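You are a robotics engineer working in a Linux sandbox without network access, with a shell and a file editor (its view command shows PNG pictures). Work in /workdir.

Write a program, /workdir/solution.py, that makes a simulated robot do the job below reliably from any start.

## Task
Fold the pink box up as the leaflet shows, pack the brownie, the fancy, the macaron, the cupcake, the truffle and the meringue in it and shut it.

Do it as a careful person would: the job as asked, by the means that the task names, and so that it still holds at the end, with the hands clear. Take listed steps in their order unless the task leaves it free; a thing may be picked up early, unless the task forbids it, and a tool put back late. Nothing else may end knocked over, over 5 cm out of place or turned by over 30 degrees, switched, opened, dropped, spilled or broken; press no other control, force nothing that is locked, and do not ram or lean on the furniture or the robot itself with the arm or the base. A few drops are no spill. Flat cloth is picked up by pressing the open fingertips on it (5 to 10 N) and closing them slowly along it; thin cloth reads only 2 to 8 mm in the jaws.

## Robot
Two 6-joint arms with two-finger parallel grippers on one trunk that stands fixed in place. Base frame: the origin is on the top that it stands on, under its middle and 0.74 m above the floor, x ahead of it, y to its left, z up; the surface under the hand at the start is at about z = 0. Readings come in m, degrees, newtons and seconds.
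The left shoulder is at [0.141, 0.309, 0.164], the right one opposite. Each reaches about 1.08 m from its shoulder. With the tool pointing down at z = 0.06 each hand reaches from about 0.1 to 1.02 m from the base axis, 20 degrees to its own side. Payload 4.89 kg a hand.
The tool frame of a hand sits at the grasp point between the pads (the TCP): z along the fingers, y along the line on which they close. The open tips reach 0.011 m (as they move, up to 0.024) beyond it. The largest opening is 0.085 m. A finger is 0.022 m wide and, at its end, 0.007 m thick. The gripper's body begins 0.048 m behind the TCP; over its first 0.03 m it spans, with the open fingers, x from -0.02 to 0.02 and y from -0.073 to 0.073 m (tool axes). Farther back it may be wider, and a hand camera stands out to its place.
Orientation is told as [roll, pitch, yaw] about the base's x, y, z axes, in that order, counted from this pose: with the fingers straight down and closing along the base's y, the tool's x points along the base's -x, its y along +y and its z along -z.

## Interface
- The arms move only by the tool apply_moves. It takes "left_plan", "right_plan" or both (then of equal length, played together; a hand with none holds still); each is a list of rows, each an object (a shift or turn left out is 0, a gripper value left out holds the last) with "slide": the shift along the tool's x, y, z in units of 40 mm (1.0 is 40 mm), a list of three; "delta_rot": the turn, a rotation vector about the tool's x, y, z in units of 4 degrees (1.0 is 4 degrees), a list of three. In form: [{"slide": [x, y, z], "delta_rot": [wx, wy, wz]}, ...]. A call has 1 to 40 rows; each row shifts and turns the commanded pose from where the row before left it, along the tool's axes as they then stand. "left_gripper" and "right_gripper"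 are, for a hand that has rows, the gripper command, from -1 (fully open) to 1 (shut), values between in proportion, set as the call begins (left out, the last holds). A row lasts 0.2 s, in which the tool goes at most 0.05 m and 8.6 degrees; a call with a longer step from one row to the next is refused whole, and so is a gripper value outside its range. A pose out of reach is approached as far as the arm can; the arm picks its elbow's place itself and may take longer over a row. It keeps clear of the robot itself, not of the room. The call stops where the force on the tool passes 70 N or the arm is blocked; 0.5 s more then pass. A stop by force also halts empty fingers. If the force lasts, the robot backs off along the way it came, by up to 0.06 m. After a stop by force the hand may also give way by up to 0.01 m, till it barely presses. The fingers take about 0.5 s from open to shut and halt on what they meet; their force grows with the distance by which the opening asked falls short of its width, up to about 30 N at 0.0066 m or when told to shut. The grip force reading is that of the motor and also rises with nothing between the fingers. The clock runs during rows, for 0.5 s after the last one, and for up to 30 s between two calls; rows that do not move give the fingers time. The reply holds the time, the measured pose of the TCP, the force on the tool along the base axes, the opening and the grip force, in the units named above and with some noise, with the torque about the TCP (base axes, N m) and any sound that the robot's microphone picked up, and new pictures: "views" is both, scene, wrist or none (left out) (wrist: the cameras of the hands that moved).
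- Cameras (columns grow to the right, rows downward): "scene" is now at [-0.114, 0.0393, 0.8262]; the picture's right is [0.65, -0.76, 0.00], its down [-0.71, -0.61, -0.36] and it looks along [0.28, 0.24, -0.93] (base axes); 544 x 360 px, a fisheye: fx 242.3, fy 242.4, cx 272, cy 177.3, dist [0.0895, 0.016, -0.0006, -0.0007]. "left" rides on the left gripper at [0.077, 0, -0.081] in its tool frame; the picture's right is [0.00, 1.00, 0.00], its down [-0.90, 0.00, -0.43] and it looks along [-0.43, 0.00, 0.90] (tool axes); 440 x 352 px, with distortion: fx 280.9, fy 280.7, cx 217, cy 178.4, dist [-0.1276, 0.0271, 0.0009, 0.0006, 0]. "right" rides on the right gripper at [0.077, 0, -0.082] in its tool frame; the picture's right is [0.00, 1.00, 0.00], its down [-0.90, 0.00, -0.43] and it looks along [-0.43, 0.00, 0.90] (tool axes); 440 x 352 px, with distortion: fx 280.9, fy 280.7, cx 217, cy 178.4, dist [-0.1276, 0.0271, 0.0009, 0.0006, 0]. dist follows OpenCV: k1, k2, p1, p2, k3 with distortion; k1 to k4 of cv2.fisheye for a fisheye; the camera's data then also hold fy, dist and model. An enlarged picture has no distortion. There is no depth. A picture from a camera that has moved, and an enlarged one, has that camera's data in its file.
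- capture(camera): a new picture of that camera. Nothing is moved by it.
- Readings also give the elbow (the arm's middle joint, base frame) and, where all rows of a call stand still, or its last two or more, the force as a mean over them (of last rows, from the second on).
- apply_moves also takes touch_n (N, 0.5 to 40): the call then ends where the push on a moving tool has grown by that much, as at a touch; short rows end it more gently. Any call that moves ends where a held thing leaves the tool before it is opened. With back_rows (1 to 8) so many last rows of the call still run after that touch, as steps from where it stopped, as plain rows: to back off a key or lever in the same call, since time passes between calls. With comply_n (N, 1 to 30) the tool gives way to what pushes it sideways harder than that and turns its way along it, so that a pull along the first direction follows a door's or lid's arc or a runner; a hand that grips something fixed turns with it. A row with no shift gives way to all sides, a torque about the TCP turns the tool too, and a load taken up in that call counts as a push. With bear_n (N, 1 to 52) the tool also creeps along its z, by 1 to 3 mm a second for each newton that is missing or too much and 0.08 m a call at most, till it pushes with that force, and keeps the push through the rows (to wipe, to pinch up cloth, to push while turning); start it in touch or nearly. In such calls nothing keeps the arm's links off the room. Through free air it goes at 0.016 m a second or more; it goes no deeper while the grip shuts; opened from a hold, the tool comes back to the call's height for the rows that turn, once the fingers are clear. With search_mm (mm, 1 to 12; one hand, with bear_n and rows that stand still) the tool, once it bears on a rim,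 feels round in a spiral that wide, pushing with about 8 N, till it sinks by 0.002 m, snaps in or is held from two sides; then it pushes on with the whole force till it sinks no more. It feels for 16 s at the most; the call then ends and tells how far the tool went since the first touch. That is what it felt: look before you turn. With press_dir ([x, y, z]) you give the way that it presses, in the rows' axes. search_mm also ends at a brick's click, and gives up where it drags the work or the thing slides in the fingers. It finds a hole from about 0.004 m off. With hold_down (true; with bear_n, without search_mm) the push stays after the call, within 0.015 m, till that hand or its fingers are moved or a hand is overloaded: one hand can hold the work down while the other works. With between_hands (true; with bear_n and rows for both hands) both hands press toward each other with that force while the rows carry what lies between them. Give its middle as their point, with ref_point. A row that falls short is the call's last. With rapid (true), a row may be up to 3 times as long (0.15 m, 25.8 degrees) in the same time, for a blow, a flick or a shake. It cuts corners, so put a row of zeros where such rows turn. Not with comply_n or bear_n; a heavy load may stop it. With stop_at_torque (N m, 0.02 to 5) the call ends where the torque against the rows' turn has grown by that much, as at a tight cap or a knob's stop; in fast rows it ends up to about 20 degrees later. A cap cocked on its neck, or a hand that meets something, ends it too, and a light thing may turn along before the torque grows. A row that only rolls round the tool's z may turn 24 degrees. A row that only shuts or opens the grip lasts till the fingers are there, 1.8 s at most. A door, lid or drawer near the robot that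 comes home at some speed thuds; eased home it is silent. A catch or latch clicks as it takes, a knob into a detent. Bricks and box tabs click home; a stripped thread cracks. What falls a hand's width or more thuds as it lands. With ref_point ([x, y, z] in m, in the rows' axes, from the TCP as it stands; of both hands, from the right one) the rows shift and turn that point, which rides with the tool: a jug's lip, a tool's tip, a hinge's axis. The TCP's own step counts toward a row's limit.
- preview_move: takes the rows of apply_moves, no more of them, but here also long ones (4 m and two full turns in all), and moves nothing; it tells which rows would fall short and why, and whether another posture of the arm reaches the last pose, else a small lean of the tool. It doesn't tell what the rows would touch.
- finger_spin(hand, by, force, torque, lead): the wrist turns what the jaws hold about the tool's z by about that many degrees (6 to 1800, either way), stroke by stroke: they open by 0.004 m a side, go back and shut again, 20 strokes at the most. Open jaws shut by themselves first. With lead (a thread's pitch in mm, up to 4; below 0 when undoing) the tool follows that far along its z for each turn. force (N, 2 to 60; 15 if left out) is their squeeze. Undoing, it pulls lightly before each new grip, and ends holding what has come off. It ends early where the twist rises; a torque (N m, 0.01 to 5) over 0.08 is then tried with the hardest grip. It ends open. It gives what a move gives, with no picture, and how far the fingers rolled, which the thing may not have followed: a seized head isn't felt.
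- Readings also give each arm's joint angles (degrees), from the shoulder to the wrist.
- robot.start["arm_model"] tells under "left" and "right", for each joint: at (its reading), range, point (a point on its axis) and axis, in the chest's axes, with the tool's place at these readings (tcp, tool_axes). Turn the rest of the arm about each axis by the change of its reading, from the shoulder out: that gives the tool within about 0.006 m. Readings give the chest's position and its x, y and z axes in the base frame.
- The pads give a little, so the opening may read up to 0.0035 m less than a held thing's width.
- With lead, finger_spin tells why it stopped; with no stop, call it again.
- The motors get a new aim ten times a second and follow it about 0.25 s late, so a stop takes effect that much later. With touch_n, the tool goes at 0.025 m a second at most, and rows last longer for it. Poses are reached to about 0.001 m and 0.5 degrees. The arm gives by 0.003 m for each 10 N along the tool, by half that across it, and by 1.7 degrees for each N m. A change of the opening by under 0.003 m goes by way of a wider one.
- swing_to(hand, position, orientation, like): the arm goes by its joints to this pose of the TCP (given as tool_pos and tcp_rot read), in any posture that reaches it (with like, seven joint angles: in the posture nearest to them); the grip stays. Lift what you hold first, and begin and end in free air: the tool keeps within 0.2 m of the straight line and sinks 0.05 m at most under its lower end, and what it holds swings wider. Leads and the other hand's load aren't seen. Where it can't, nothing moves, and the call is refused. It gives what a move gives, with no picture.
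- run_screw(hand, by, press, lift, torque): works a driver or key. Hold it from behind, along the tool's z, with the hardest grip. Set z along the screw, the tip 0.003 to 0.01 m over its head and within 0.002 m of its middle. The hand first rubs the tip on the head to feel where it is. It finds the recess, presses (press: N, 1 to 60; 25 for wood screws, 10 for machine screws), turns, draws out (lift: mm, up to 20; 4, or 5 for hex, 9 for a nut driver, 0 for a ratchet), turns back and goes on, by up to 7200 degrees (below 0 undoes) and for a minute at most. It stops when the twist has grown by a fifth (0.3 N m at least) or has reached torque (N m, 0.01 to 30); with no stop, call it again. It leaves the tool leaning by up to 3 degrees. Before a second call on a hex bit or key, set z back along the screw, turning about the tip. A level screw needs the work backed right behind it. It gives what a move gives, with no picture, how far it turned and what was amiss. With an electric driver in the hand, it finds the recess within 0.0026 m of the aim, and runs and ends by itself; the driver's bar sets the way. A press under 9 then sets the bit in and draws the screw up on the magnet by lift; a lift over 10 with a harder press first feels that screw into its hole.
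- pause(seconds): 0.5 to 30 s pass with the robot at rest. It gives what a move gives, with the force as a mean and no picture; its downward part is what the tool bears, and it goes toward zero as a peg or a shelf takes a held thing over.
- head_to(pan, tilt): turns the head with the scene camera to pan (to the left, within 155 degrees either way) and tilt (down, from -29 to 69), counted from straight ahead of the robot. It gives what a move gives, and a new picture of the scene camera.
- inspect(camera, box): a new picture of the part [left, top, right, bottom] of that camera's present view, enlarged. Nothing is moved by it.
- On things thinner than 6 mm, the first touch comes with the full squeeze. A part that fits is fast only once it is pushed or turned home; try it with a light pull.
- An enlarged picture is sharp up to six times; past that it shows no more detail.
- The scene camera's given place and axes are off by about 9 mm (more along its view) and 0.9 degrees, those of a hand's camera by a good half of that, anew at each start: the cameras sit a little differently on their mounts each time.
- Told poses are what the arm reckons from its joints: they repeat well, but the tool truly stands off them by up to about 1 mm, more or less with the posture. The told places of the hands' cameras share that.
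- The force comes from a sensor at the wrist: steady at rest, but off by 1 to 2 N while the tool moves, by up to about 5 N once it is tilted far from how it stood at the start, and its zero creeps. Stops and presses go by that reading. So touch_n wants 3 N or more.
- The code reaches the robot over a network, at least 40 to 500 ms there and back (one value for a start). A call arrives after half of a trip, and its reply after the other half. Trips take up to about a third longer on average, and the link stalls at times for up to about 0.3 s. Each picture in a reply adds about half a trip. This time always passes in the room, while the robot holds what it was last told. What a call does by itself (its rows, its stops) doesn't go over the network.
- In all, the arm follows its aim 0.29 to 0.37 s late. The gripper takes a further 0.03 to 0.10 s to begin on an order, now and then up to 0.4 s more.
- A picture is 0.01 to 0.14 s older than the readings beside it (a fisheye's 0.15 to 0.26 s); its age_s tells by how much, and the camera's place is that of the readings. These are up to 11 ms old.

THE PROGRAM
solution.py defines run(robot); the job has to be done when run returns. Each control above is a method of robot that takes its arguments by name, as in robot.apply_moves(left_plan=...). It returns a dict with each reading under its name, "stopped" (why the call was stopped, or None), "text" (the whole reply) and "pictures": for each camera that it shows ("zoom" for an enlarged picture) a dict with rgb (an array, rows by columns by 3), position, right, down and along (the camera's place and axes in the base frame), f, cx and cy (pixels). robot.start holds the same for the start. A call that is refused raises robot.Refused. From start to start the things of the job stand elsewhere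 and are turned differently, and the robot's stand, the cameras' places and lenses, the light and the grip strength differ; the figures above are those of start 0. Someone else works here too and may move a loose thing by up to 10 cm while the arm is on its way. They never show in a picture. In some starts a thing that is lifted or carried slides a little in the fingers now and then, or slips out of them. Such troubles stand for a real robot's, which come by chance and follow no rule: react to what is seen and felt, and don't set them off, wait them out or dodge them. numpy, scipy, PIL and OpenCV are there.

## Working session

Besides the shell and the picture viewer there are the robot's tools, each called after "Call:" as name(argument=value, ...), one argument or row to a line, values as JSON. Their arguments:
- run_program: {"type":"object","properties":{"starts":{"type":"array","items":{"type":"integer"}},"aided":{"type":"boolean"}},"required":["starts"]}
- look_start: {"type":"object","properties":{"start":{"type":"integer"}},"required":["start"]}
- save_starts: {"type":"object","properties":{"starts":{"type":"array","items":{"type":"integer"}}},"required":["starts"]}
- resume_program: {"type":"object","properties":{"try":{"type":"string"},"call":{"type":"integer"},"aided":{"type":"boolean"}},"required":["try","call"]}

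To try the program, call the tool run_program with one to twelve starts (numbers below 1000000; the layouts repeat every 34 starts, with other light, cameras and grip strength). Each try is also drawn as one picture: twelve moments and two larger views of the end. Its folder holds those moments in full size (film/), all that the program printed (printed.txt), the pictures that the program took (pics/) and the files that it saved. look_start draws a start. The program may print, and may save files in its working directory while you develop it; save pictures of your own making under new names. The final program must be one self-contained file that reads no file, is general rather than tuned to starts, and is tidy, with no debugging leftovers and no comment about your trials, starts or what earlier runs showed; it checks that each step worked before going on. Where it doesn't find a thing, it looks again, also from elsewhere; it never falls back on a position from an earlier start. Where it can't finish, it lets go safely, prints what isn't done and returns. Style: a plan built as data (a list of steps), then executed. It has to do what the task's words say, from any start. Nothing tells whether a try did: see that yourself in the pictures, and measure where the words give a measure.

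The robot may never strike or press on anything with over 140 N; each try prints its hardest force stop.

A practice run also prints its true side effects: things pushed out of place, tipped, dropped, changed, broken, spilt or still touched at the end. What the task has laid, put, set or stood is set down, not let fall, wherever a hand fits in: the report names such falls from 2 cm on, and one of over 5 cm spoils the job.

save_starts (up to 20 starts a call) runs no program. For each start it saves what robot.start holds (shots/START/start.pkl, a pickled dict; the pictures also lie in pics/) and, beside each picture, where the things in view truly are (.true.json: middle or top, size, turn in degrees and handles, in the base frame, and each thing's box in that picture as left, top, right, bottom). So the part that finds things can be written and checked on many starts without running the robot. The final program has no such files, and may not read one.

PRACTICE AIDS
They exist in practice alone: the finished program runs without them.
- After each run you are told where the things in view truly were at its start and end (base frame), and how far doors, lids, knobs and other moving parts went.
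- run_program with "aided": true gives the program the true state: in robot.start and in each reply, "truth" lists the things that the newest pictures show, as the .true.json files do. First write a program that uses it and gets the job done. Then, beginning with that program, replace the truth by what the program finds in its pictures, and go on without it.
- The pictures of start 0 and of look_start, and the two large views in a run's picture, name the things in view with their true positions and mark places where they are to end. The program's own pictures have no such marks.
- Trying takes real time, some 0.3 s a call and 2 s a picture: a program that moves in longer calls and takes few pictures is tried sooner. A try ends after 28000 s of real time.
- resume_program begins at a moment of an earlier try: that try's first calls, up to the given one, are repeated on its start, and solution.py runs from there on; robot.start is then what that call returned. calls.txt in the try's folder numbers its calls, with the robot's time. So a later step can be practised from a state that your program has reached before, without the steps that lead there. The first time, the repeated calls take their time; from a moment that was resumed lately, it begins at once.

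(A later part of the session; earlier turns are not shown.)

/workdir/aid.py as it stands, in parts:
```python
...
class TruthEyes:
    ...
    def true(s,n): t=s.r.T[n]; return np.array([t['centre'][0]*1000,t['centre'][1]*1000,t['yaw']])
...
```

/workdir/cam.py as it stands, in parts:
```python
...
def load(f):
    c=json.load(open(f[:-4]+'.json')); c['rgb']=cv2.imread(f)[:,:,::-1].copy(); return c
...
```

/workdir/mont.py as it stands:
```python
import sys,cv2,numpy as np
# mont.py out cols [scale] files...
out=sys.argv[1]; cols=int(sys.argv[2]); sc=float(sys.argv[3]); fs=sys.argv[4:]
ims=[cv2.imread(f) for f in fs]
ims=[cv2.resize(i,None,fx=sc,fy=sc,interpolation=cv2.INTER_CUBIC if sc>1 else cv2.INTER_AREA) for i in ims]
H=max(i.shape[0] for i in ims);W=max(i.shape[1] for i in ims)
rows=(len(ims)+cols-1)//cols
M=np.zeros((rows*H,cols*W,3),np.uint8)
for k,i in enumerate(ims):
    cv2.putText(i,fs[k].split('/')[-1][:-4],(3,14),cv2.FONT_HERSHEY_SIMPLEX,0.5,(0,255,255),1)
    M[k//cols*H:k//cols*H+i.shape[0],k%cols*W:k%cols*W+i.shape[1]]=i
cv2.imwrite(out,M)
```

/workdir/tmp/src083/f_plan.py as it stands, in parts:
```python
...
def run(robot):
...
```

```bash
cd /workdir && cat > tmp/lay.py <<'E'
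import json,glob,os
for s in sorted(map(int,os.listdir('shots'))):
    T={}
    for f in glob.glob(f'shots/{s}/pics/*.true.json'):
        d=json.load(open(f)); d=d if isinstance(d,list) else d.get('things',d)
        for t in d: T[t['name']]=t
    print(s,' '.join(f"{k[:4]}({t['centre'][0]*1000:.0f},{t['centre'][1]*1000:.0f}{','+str(round(t['yaw'])) if k in('pink box','leaflet') else ''})" for k,t in sorted(T.items()) if 'centre' in t and 'now' not in t and not k.startswith('goal')))
E
python3 tmp/lay.py
```

```text
0 brow(132,234) cupc(516,293) fanc(0,118) leaf(391,-153,-83) maca(-7,282) meri(117,109) pink(28,-153,171) truf(435,336)
1 brow(273,3) cupc(524,252) fanc(224,186) leaf(429,-220,-85) maca(438,157) meri(217,278) pink(87,-188,142) plug(250,390) truf(555,369)
2 brow(433,93) cupc(296,218) fanc(199,126) leaf(414,-340,-105) maca(354,-5) meri(472,318) pink(78,-175,167) plug(250,340) truf(455,395)
3 brow(348,95) cupc(420,401) fanc(19,157) leaf(443,-281,-104) maca(381,4) meri(462,159) pink(152,-250,178) plug(250,340)
4 brow(333,246) cupc(252,131) fanc(64,79) leaf(441,-117,-90) maca(206,279) meri(373,431) pink(136,-165,166) plug(250,390) truf(475,405)
5 brow(277,119) cupc(314,-2) fanc(79,86) leaf(482,-302,-98) maca(2,201) meri(418,326) pink(153,-220,-163) plug(250,340) truf(550,304)
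6 brow(33,99) cupc(179,131) fanc(114,216) leaf(435,-222,-94) maca(373,182) meri(515,250) pink(76,-219,-154) plug(250,340) truf(472,347)
7 brow(343,194) cupc(447,112) fanc(122,150) leaf(430,-188,-96) maca(212,219) meri(351,310) pink(91,-235,144) truf(428,236)
8 brow(112,189) cupc(571,273) fanc(416,36) leaf(446,-240,-79) maca(286,35) meri(393,193) pink(54,-177,173) plug(250,340) truf(480,365)
9 brow(374,208) cupc(345,301) fanc(154,236) leaf(405,-222,-87) maca(294,187) meri(483,242) pink(92,-216,142) truf(463,442)
10 brow(480,8) cupc(196,172) fanc(344,28) leaf(421,-300,-90) maca(202,80) meri(408,251) pink(72,-180,-170) truf(478,221)
11 brow(315,255) cupc(446,87) fanc(79,210) leaf(466,-183,-84) maca(225,50) meri(355,428) pink(102,-176,-171) plug(250,340) truf(500,239)
12 brow(491,70) cupc(486,461) fanc(54,222) leaf(383,-267,-96) maca(271,167) meri(360,376) pink(53,-201,143) truf(375,184)
13 brow(107,155) cupc(541,238) fanc(317,209) leaf(471,-105,-89) maca(280,-5) meri(221,64) pink(126,-188,175) plug(250,340) truf(434,228)
14 brow(200,338) cupc(504,483) fanc(173,207) leaf(467,-15,-78) maca(282,255) meri(416,355) pink(166,-167,-154) truf(499,313)
15 brow(475,238) cupc(393,85) fanc(262,43) leaf(479,-192,-86) maca(503,89) meri(380,281) pink(71,-240,153) plug(250,340) truf(489,313)
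16 brow(6,131) cupc(411,205) fanc(291,130) leaf(490,-153,-97) maca(92,115) meri(369,395) pink(115,-203,-179) plug(250,340) truf(350,310)
17 brow(112,292) cupc(393,55) fanc(76,146) leaf(410,-248,-92) maca(230,102) meri(515,313) pink(47,-198,-170) truf(285,284)
18 brow(228,225) cupc(401,90) fanc(67,112) leaf(446,-232,-83) maca(279,151) meri(359,429) pink(92,-182,-172) plug(250,340) truf(423,312)
19 brow(272,103) cupc(214,180) fanc(51,225) leaf(426,-245,-84) maca(99,142) meri(413,346) pink(73,-235,-154) truf(497,503)
21 brow(450,125) cupc(356,277) fanc(40,242) leaf(463,-289,-80) maca(142,49) meri(416,349) pink(-2,-228,-174) truf(342,370)
22 brow(429,138) cupc(322,20) fanc(238,53) leaf(457,-342,-88) maca(266,125) meri(278,218) pink(169,-246,169) plug(250,340) truf(462,258)
23 brow(205,153) cupc(455,114) fanc(22,91) leaf(477,-302,-83) maca(274,-84) meri(429,324) pink(52,-246,-171) plug(250,340) truf(223,239)
24 brow(266,258) cupc(539,260) leaf(410,-137,-86) maca(34,156) meri(328,165) pink(59,-162,177) plug(250,440) truf(329,540)
25 brow(150,136) cupc(450,289) fanc(83,145) leaf(410,-310,-92) maca(480,12) meri(477,381) pink(123,-195,-179) plug(250,340) truf(547,232)
28 cupc(494,446) leaf(393,143,-90) meri(363,641) pink(107,198,-175) plug(250,640)
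```

View /workdir/runs/084_start24/film.png

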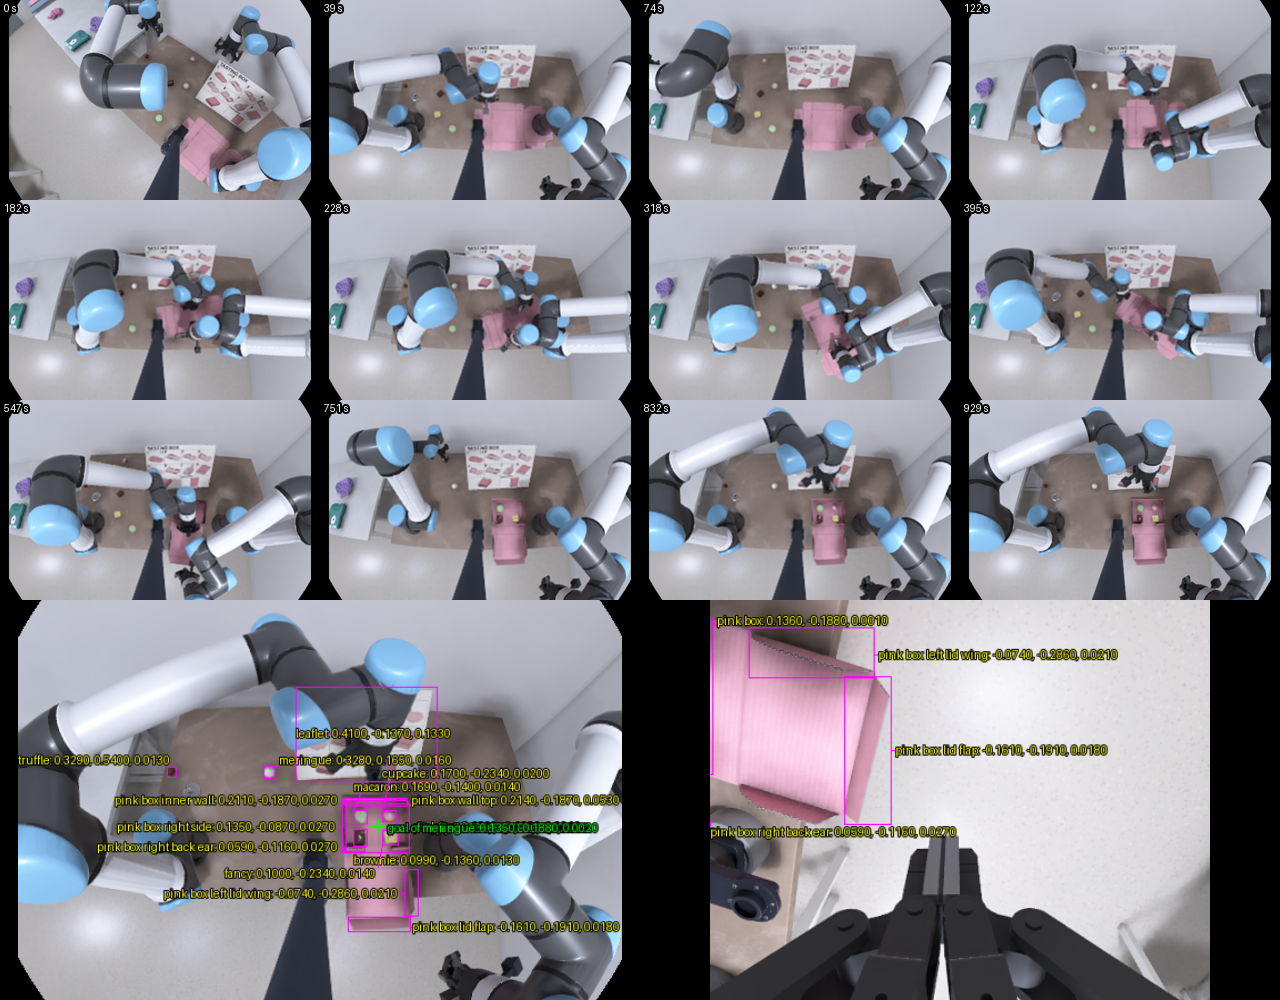

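Call:
look_start(
  start=28,
)

```text
time_s: 0.0
left_tool_pos: [0.207, 0.9224, 0.2698]
left_tcp_rot: [0.0, 0.0, 0.0]
left_wrist_force: [0.0, 0.0, 0.0]
left_moment: [0.0, 0.0, 0.0]
left_opening: 0.0851
left_grasp_force: 0.1
left_joint angles: [-88.5, 2.9, 0.0, 98.3, 101.3, 90.0, -88.5]
left_elbow: [0.068, 0.4411, 0.5879]
right_tool_pos: [0.4748, 0.0004, 0.2491]
right_tcp_rot: [0.0, 0.0, 0.0]
right_wrist_force: [0.0, 0.0, 0.0]
right_moment: [0.0, 0.0, 0.0]
right_opening: 0.0851
right_grasp_force: 0.0
right_joint angles: [32.3, 12.7, 0.0, 90.2, 102.9, 90.0, 32.3]
right_elbow: [0.1351, -0.3639, 0.5789]
chest position: [0.0001, -0.0, 0.1639]
chest axes: [[1.0, 0.0, 0.0], [0.0, 1.0, 0.0], [0.0, 0.0, 1.0]]
head pan, tilt: [11.0, 51.1]
pictures: runs/086_start28/pics/000_scene.png, runs/086_start28/pics/000_right.png, runs/086_start28/pics/000_left.png
```

```bash
cd /workdir && P=runs/084_start24/pics; python3 mont.py tmp/m.png 3 1 $P/792_zoom.png $P/796_left.png $P/800_left.png runs/086_start28/pics/000_scene.png runs/086_start28/pics/000_left.png runs/086_start28/pics/000_right.png; python3 -c "
from PIL import Image; print(Image.open('tmp/m.png').size)"; cat runs/084_start28/report* 2>/dev/null | head; ls runs/084_start28 runs/084_start28/pics
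```

```text
(1632, 1088)
runs/084_start28:
calls.txt
film
film.png
pics
printed.txt
solution.py

runs/084_start28/pics:
000_left.json
000_left.png
000_right.json
000_right.png
000_scene.json
000_scene.png
005_scene.json
005_scene.png
006_zoom.json
006_zoom.png
011_scene.json
011_scene.png
012_zoom.json
012_zoom.png
017_scene.json
017_scene.png
018_zoom.json
018_zoom.png
023_scene.json
023_scene.png
024_zoom.json
024_zoom.png
029_scene.json
029_scene.png
030_zoom.json
030_zoom.png
```

View /workdir/tmp/m.png

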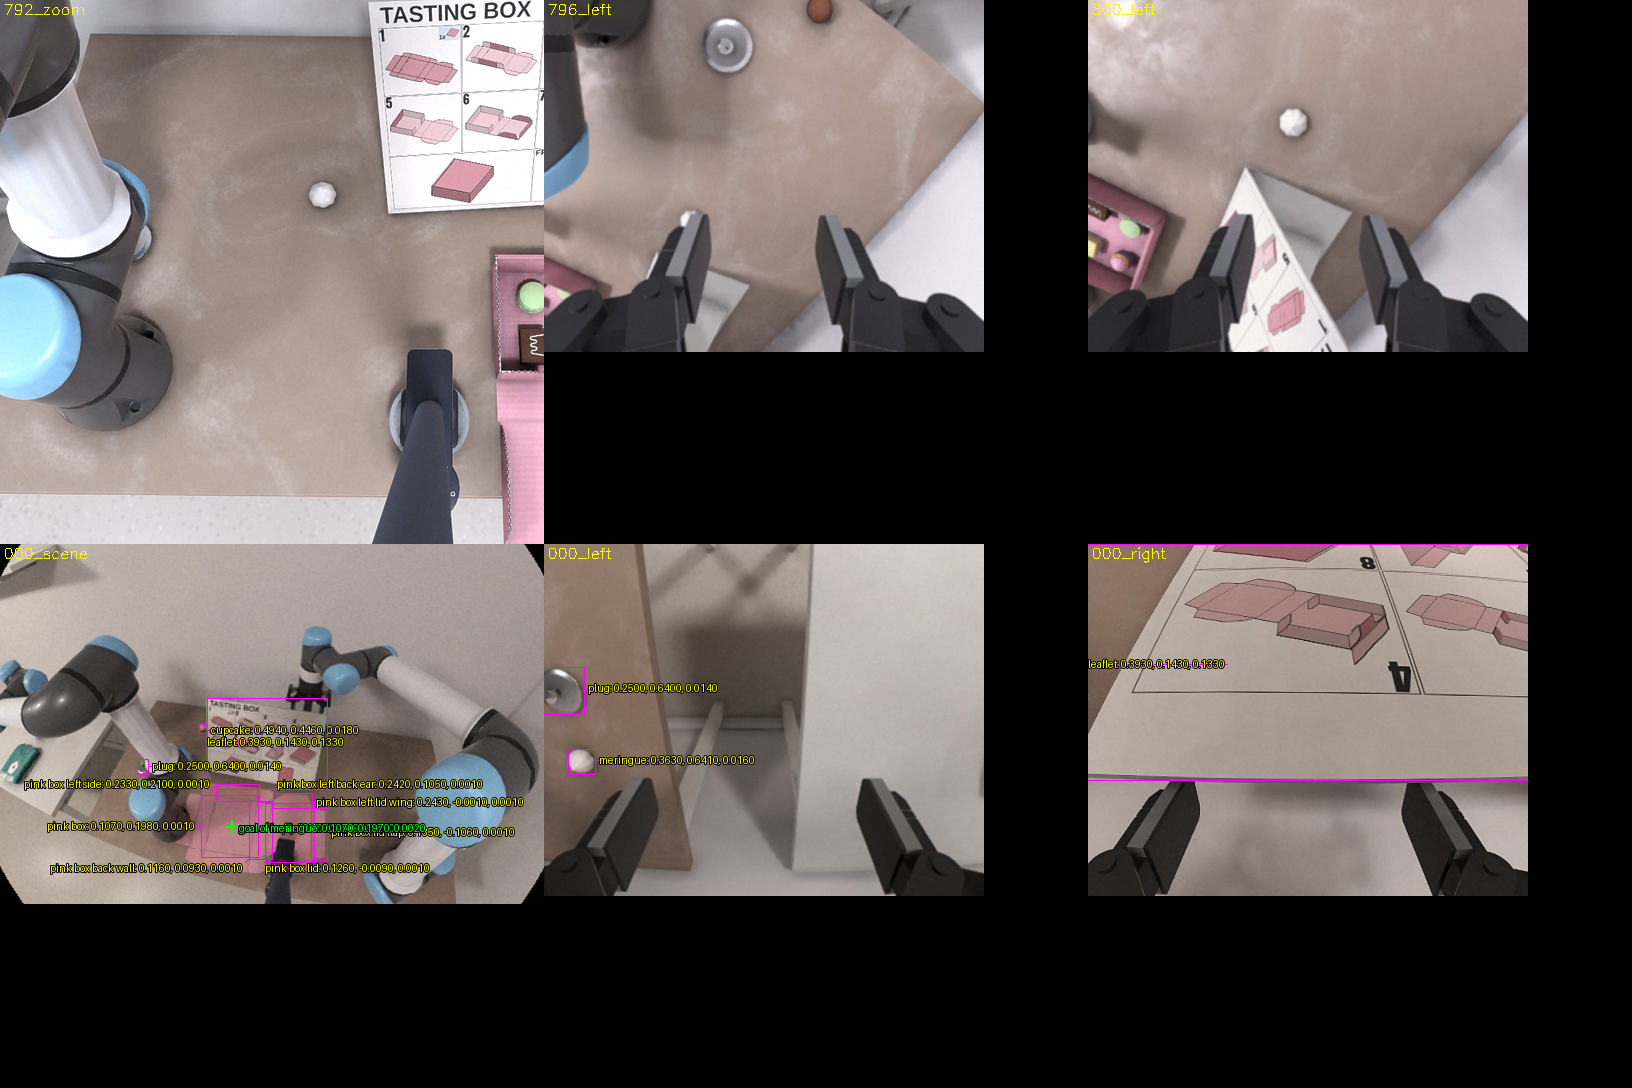

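```bash
cd /workdir && grep -n "touch_n" runs/084_start25/calls.txt | cut -c1-200 | head -12; sed -n 60,62p runs/084_start25/calls.txt | cut -c1-300
```

```text
60 92.2 s pause
61 92.3 s capture
62 92.5 s preview_move
```

View /workdir/runs/084_start25/film.png

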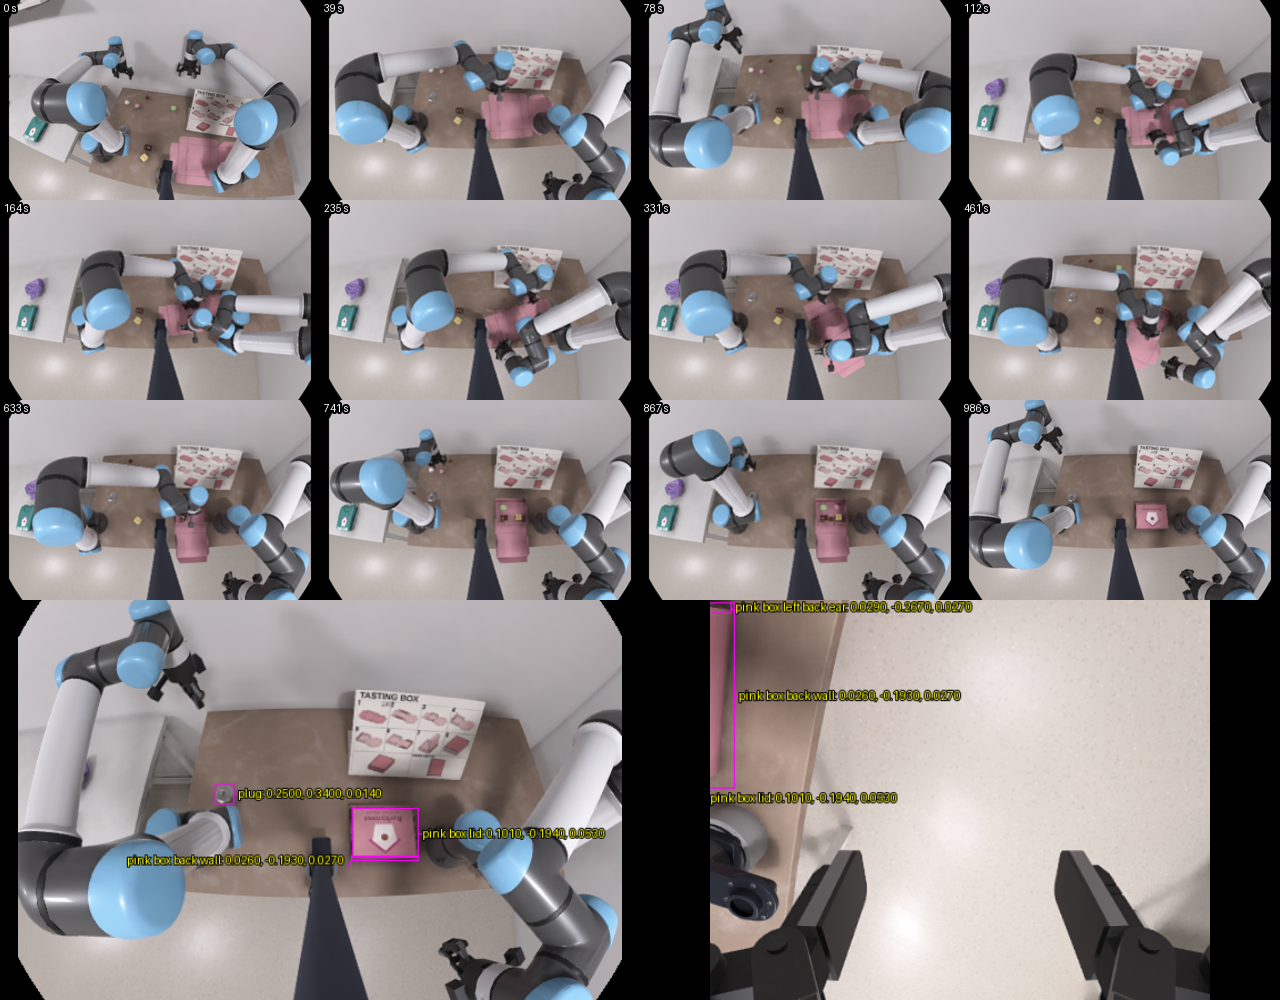

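```bash
cd /workdir && awk '$2>590 && $2<650 {printf "%s:%s:%s ", $1,$2,substr($4,1,4)}' runs/084_start25/calls.txt; echo; python3 - <<'E'
import json,glob,numpy as np
np.set_printoptions(precision=2,suppress=True)
L=[l.split() for l in open('runs/084_start25/calls.txt')]
ns=[int(l[0]) for l in L if l[0].isdigit() and 585<float(l[1])<650 and l[3]=='capture']
fs=[]
for n in ns:
    for f in glob.glob(f'runs/084_start25/pics/{n:03d}_left.json'):
        d=json.load(open(f)); print(n,np.array(d['position'])*1000,np.array(d['right']),np.array(d['along'])); fs.append(f[:-4]+'png')
import subprocess; subprocess.run(['python3','mont.py','tmp/m.png','4','0.9']+fs[-8:])
E
```

```text
456:592.5:appl 457:593.6:paus 458:593.7:capt 459:595.9:appl 460:597.0:paus 461:597.2:capt 462:601.1:appl 463:602.3:paus 464:602.4:capt 465:604.0:appl 466:605.4:appl 467:606.6:appl 468:607.8:paus 469:608.9:paus 470:610.0:paus 471:611.5:appl 472:612.6:paus 473:613.7:paus 474:614.8:paus 475:616.0:paus 476:616.1:capt 477:617.7:appl 478:617.8:prev 479:620.0:appl 480:620.2:insp 481:621.4:paus 482:621.5:capt 483:622.8:paus 484:622.9:capt 485:624.6:appl 486:626.0:appl 487:628.3:appl 488:629.4:paus 489:630.5:paus 490:631.7:paus 491:633.3:appl 492:634.4:paus 493:634.5:capt 494:635.0:prev 495:637.2:appl 496:638.4:paus 497:638.5:capt 498:640.5:appl 499:641.6:paus 500:641.8:capt 501:643.1:appl 502:643.4:prev 503:648.6:appl 504:649.7:paus 505:649.9:capt 
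464 [ 101.3 -171.5  131. ] [-0.07 -0.97  0.25] [-0.8 -0.1 -0.6]
476 [ 101.8 -171.7  130.9] [-0.07 -0.97  0.25] [-0.8 -0.1 -0.6]
497 [ 213.5 -114.3  190.5] [1. 0. 0.] [ 0.   -0.43 -0.9 ]
```

View /workdir/tmp/m.png

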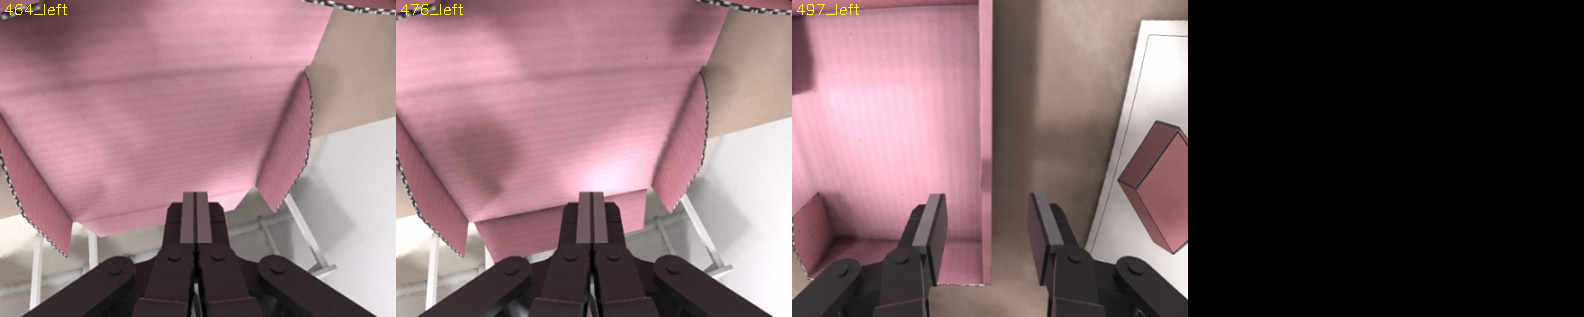

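```bash
cd /workdir && python3 - <<'E'
import json,glob,numpy as np
np.set_printoptions(precision=2,suppress=True)
fs=[]
for f in sorted(glob.glob('runs/084_start25/pics/5[1-6]?_left.json')):
    d=json.load(open(f)); print(f[-13:-10],np.array(d['position'])*1000,np.array(d['right']),np.array(d['along'])); fs.append(f[:-4]+'png')
import subprocess; subprocess.run(['python3','mont.py','tmp/m.png','4','0.9']+fs[:8])
E
```

```text
520 [ 73.8 143.8 120.1] [0.12 0.99 0.  ] [ 0.43 -0.05 -0.9 ]
526 [  23.7 -149.3  182.3] [-0.01  1.   -0.  ] [ 0.43  0.   -0.9 ]
528 [  23.7 -149.3  182.3] [-0.01  1.   -0.  ] [ 0.43  0.   -0.9 ]
538 [  21.7 -147.3  183.3] [-0.01  1.   -0.01] [ 0.43 -0.   -0.9 ]
542 [ 35.6  83.4 177. ] [-0.8   0.61 -0.  ] [ 0.26  0.34 -0.9 ]
545 [ 35.6  81.8 134.9] [-0.81  0.59 -0.  ] [ 0.26  0.35 -0.9 ]
550 [ 84.6 171.3 161. ] [ 0.82 -0.58  0.  ] [-0.35 -0.5  -0.79]
553 [ 85.2 171.9 119.1] [ 0.82 -0.57  0.  ] [-0.35 -0.5  -0.79]
556 [ 88.3 169.9  90.2] [ 0.8 -0.6  0. ] [-0.37 -0.49 -0.79]
569 [ 88.2 169.9 105.8] [ 0.8 -0.6  0. ] [-0.37 -0.49 -0.79]
```

View /workdir/tmp/m.png

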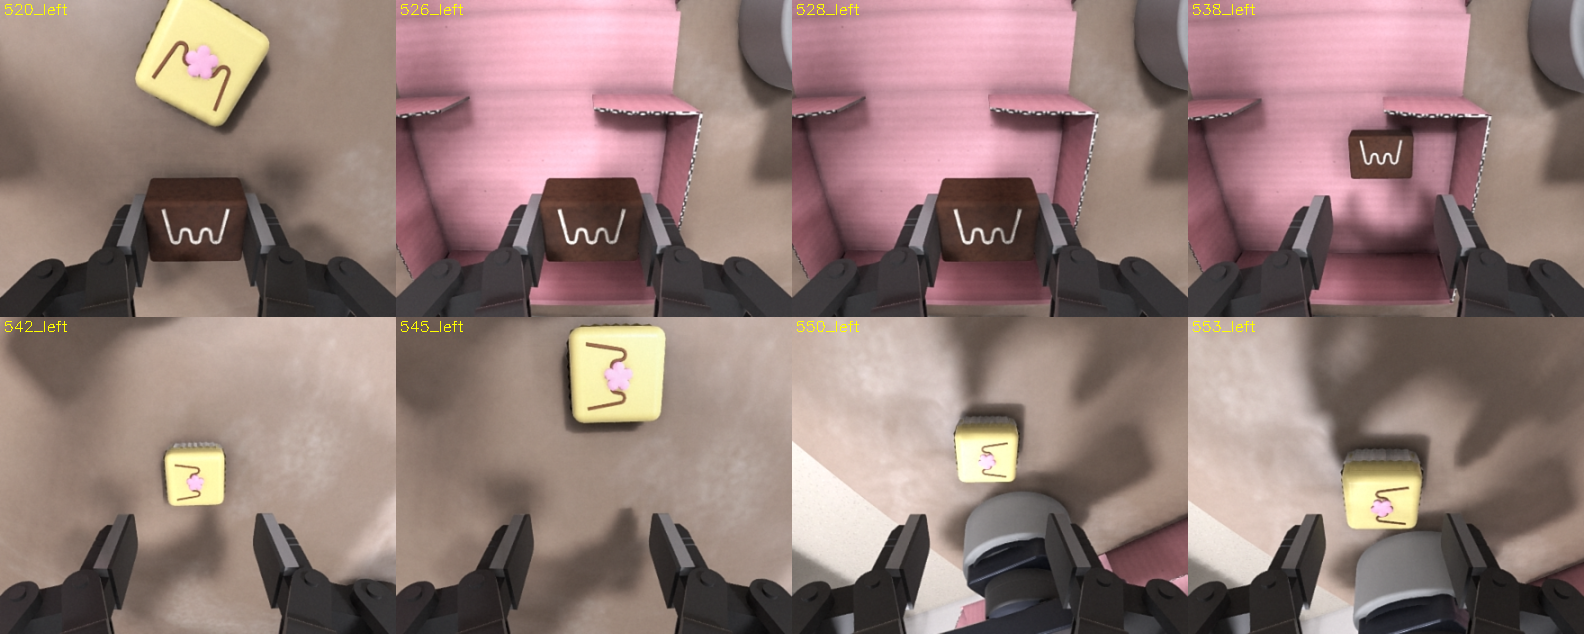

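```bash
cd /workdir && python3 - <<'E'
import json,glob,numpy as np
np.set_printoptions(precision=2,suppress=True)
fs=[]
for f in sorted(glob.glob('runs/084_start25/pics/*_left.json')):
    d=json.load(open(f)); n=int(f[-13:-10])
    if n>570 and d['position'][1]<-0.05 or 498<n<520: print(n,np.array(d['position'])*1000,np.array(d['right']),np.array(d['along'])); fs.append(f[:-4]+'png')
import subprocess; subprocess.run(['python3','mont.py','tmp/m.png','4','0.8']+fs[:3]+fs[5:18:3]+fs[13:14]+fs[16:17]+fs[18:20])
E
```

```text
501 [ 74.4 144.3 175.2] [0.12 0.99 0.  ] [ 0.43 -0.05 -0.9 ]
504 [ 73.7 145.4 131.7] [0.13 0.99 0.  ] [ 0.43 -0.06 -0.9 ]
508 [ 73.7 143.6 105.7] [0.12 0.99 0.  ] [ 0.43 -0.05 -0.9 ]
575 [ 194.  -240.5  168.1] [ 0.01 -1.   -0.  ] [-0.61 -0.   -0.79]
577 [ 194.1 -240.5  168. ] [ 0.01 -1.   -0.  ] [-0.61 -0.   -0.79]
585 [ 194.  -240.2  168.2] [ 0.01 -1.   -0.  ] [-0.61 -0.   -0.8 ]
614 [ 245.  -144.2  183.8] [ 0. -1.  0.] [-0.43 -0.   -0.9 ]
616 [ 245.  -144.2  183.8] [ 0. -1.  0.] [-0.43 -0.   -0.9 ]
624 [ 246.2 -147.7  183.9] [ 0. -1.  0.] [-0.43 -0.   -0.9 ]
653 [ 244.9 -242.7  184.2] [-0.01 -1.    0.  ] [-0.43  0.   -0.9 ]
655 [ 244.9 -242.7  184.2] [-0.01 -1.    0.  ] [-0.43  0.   -0.9 ]
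664 [ 244.9 -243.1  183.7] [-0.01 -1.    0.  ] [-0.43  0.   -0.9 ]
693 [  91.3 -117.4  184.6] [ 1. -0.  0.] [-0.   -0.43 -0.9 ]
695 [  91.3 -117.4  184.6] [ 1. -0.  0.] [-0.   -0.43 -0.9 ]
703 [  91.7 -117.4  184.8] [ 1. -0.  0.] [-0.   -0.43 -0.9 ]
762 [ 158.9 -118.3  184.8] [ 1.   -0.01  0.01] [ 0.   -0.43 -0.9 ]
764 [ 158.9 -118.3  184.8] [ 1.   -0.01  0.01] [ 0.   -0.43 -0.9 ]
773 [ 158.8 -118.3  184.5] [ 1.   -0.01  0.01] [ 0.   -0.43 -0.9 ]
778 [ 213.3 -118.4  192.1] [ 1.   -0.01  0.  ] [-0.   -0.43 -0.9 ]
782 [ 213.4 -118.5  167.1] [ 1.   -0.01  0.  ] [-0.   -0.43 -0.9 ]
786 [ 213.9 -118.4  136.9] [ 1.   -0.01  0.  ] [-0.   -0.43 -0.9 ]
792 [ 182.2 -118.1  191.7] [ 1.   -0.01  0.  ] [-0.   -0.43 -0.9 ]
797 [ 295.3 -175.7  165.8] [-0.01 -1.    0.  ] [-0.74  0.   -0.68]
815 [ 281.3 -175.8  217. ] [-0.01 -1.    0.  ] [-0.61  0.   -0.8 ]
```

View /workdir/tmp/m.png

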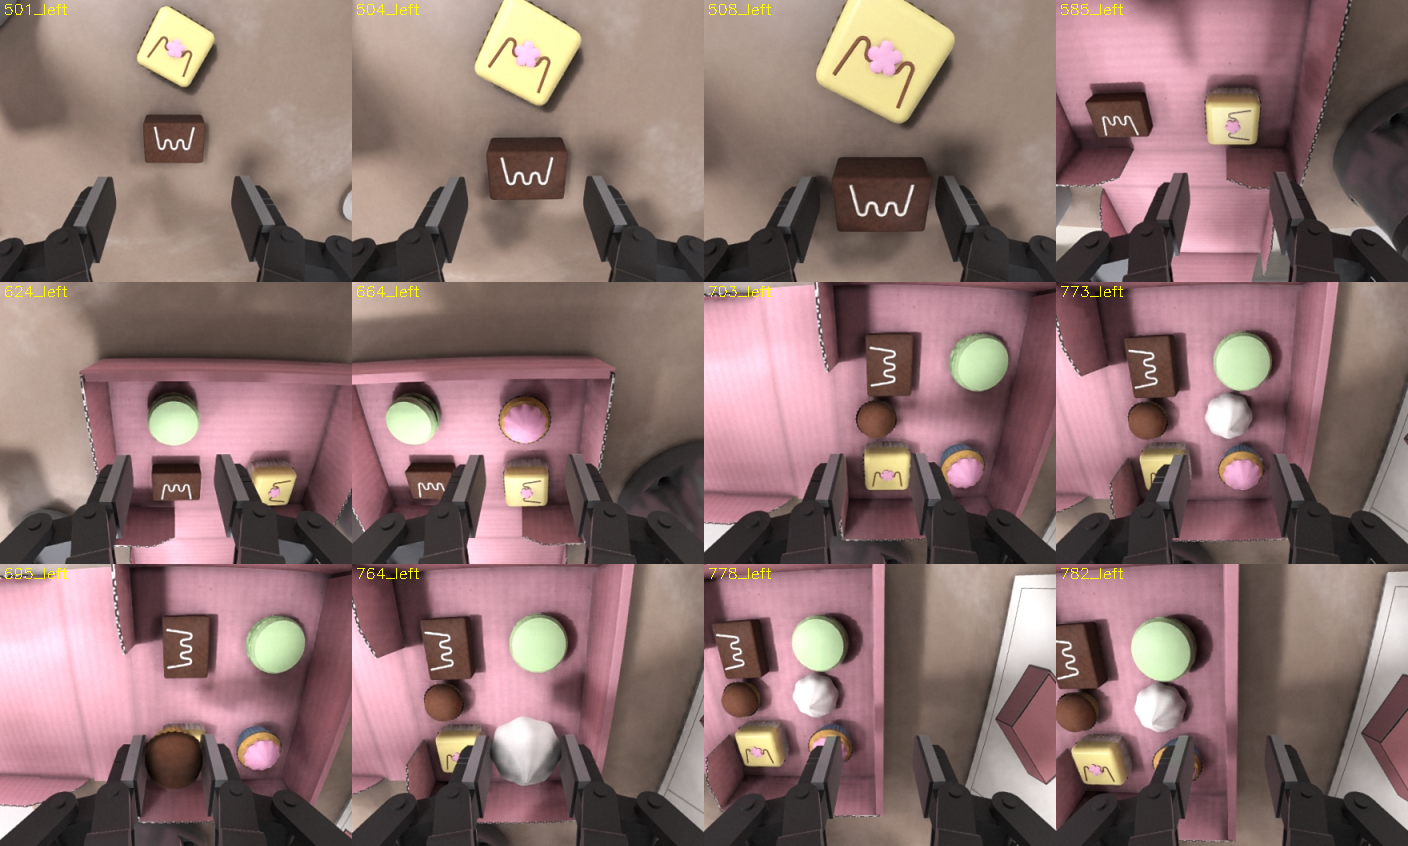

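```bash
cd /workdir && python3 - <<'E'
import json,glob,os
for s in (0,24,25):
    for f in glob.glob(f'shots/{s}/pics/000_scene.true.json'):
        d=json.load(open(f)); d=d if isinstance(d,list) else d.get('things',d)
        print([t for t in d if t['name']=='brownie'])
E
awk '$1>503 && $1<546 {printf "%s:%s:%s ", $1,$2,substr($4,1,4)}' runs/084_start25/calls.txt; echo; cat log.py
```

```text
[{'name': 'brownie', 'centre': [0.132, 0.234, 0.011], 'size': [0.046, 0.034, 0.022], 'yaw': 96.0, 'tilt': 0, 'foot_top_z': [0.0, 0.022], 'box': [266, 170, 281, 185]}]
[{'name': 'brownie', 'centre': [0.266, 0.258, 0.011], 'size': [0.046, 0.034, 0.022], 'yaw': -40.0, 'tilt': 0, 'foot_top_z': [0.0, 0.022], 'box': [286, 145, 298, 156]}]
[{'name': 'brownie', 'centre': [0.15, 0.136, 0.011], 'size': [0.046, 0.034, 0.022], 'yaw': 82.0, 'tilt': 0, 'foot_top_z': [0.0, 0.022], 'box': [243, 259, 258, 273]}]
504:649.7:paus 505:649.9:capt 506:652.0:appl 507:653.1:paus 508:653.2:capt 509:657.4:appl 510:658.5:paus 511:658.7:capt 512:660.3:appl 513:661.7:appl 514:662.9:appl 515:664.1:paus 516:665.2:paus 517:666.3:paus 518:667.8:appl 519:668.9:paus 520:670.0:paus 521:671.2:paus 522:672.3:paus 523:672.4:capt 524:674.0:appl 525:674.3:prev 526:677.2:appl 527:677.3:insp 528:678.5:paus 529:678.6:capt 530:679.9:paus 531:680.1:capt 532:682.2:appl 533:683.6:appl 534:684.8:paus 535:685.9:paus 536:687.0:paus 537:688.7:appl 538:689.8:paus 539:689.9:capt 540:690.6:prev 541:694.1:appl 542:695.2:paus 543:695.3:capt 544:697.5:appl 545:698.7:paus 

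# ---- dev: real eyes, with their errors printed and their pictures saved
import pickle,time
ab=lambda k:''.join(w[0] for w in k.split())
_Picture,_Eyes,SHOTS=Picture,Eyes,[]
class Picture(_Picture):
    def __init__(s,cam,shot,*a):
        super().__init__(cam,shot,*a); A=JOB[0].arms
        SHOTS.append({**shot,'rgb':cv2.imencode('.png',shot['rgb'])[1],'cam':cam,'poses':{h:A.pose(h) for h in HANDS},'widths':{h:A.opening(h) for h in HANDS}})
class Eyes(_Eyes):
    n=0
    def record(s,tag,**k):
        R=s.robot; s.n+=1; pickle.dump(dict(tag=tag,pics=SHOTS[:],truth=dict(R.T),place=R.place() if R.T else s.place,angles=R.angles(),est=(s.place,s.angles,s.sweets),mounts=s.mounts,tables=s.tables,fixed=s.fixed,worked=s.worked,furn=(s.arms.leaflet,s.arms.wall),t=s.arms.reply['time_s'],**k),open(f'look{s.n:03d}.pkl','wb')); SHOTS.clear()
    def err(s,n):
        t=s.robot.T.get(n)
        if n not in s.sweets or not t: return np.full(3,np.nan) if t or n not in s.sweets else np.zeros(3)
        e=s.sweets[n]-(t['centre'][0]*1000,t['centre'][1]*1000,t['yaw']); per={'brownie':180,'fancy':90}.get(n); e[2]=(e[2]+per/2)%per-per/2 if per else 0; return e
    def berr(s): return s.place-s.robot.place() if s.robot.T else np.zeros(3)
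    def see_surroundings(s):
        try: super().see_surroundings()
        finally: s.record('survey'); print(f' #{s.n} around',s.berr(),' '.join(f'{norm(s.err(n)[:2]):.0f}' for n in SWEETS))
    def see_box(s,*names):
        g=s.place,dict(s.angles)
        try: super().see_box(*names)
        finally:
            s.record('box',name=names,guess=g); e=s.berr(); A=s.robot.angles()
            if any(A and abs(s.angles[n]-A.get(n,0))>4 and A.get(n) or n in s.worked and s.angles[n]<{'front wall':38,'lid flap':44}.get(n,89) for n in names) or norm(e*(1,1,2))>4 or s.quality[0]<.7: print(f' #{s.n} {s.arms.reply["time_s"]:.0f}s',e if A else s.place,f'q{s.quality[0]:.2f}',*[f"{ab(n)}{s.angles[n]:.0f}"+(f"/{A.get(n,0):.0f}" if A else '') for n in names])
    def see_sweet(s,n):
        g=s.sweets[n]; r=super().see_sweet(n); s.record('sweet',name=n,guess=g)
        if not norm(s.err(n)*(1,1,.5))<3.6 or s.quality[0]<.65: print(f' #{s.n} {n} z{s.arms.aim["left"][2,3]:.0f}',s.err(n),f'q{s.quality[0]:.2f}')
        return r
    def holds(s,n,in_hand):
        r=super().holds(n,in_hand); s.record('held',name=n,in_hand=in_hand); t=s.robot.T.get(n); z=t['foot_top_z'][0]*1000 if t else 99
        if not r or z<6 or s.quality[0]<.6 or s.quality[1]>6: print(f' #{s.n} holds {n} {r} q{s.quality[0]:.2f} slip{s.quality[1]} z{z:.0f} o{s.arms.opening("left"):.1f} g{s.arms.reply["left_grasp_force"]}')
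        return r
_run,_co,JOB=run,carry_out,[None]
def carry_out(job,step):
    if step.goal.startswith('measure'): GR.append('S'); job.arms.grip('left')
    JOB[0]=job; job.arms.robot.quiet=not step.goal.startswith(LOUD); return _co(job,step)
GR=[]; _g=Arms.grip; _p=Job.pick
def grip(s,h):
    f=_g(s,h); GR.append(f'{f:.1f}'.lstrip('0')); return f
def pick(s,n):
    GR.append('|'+n[:2]); return _p(s,n)
Arms.grip=grip; Job.pick=pick
def run(robot): _run(Spy(robot,True)); print(re.sub(r' \.[01] \|',' |',' '.join(GR)))
LOUD=('none',)
```

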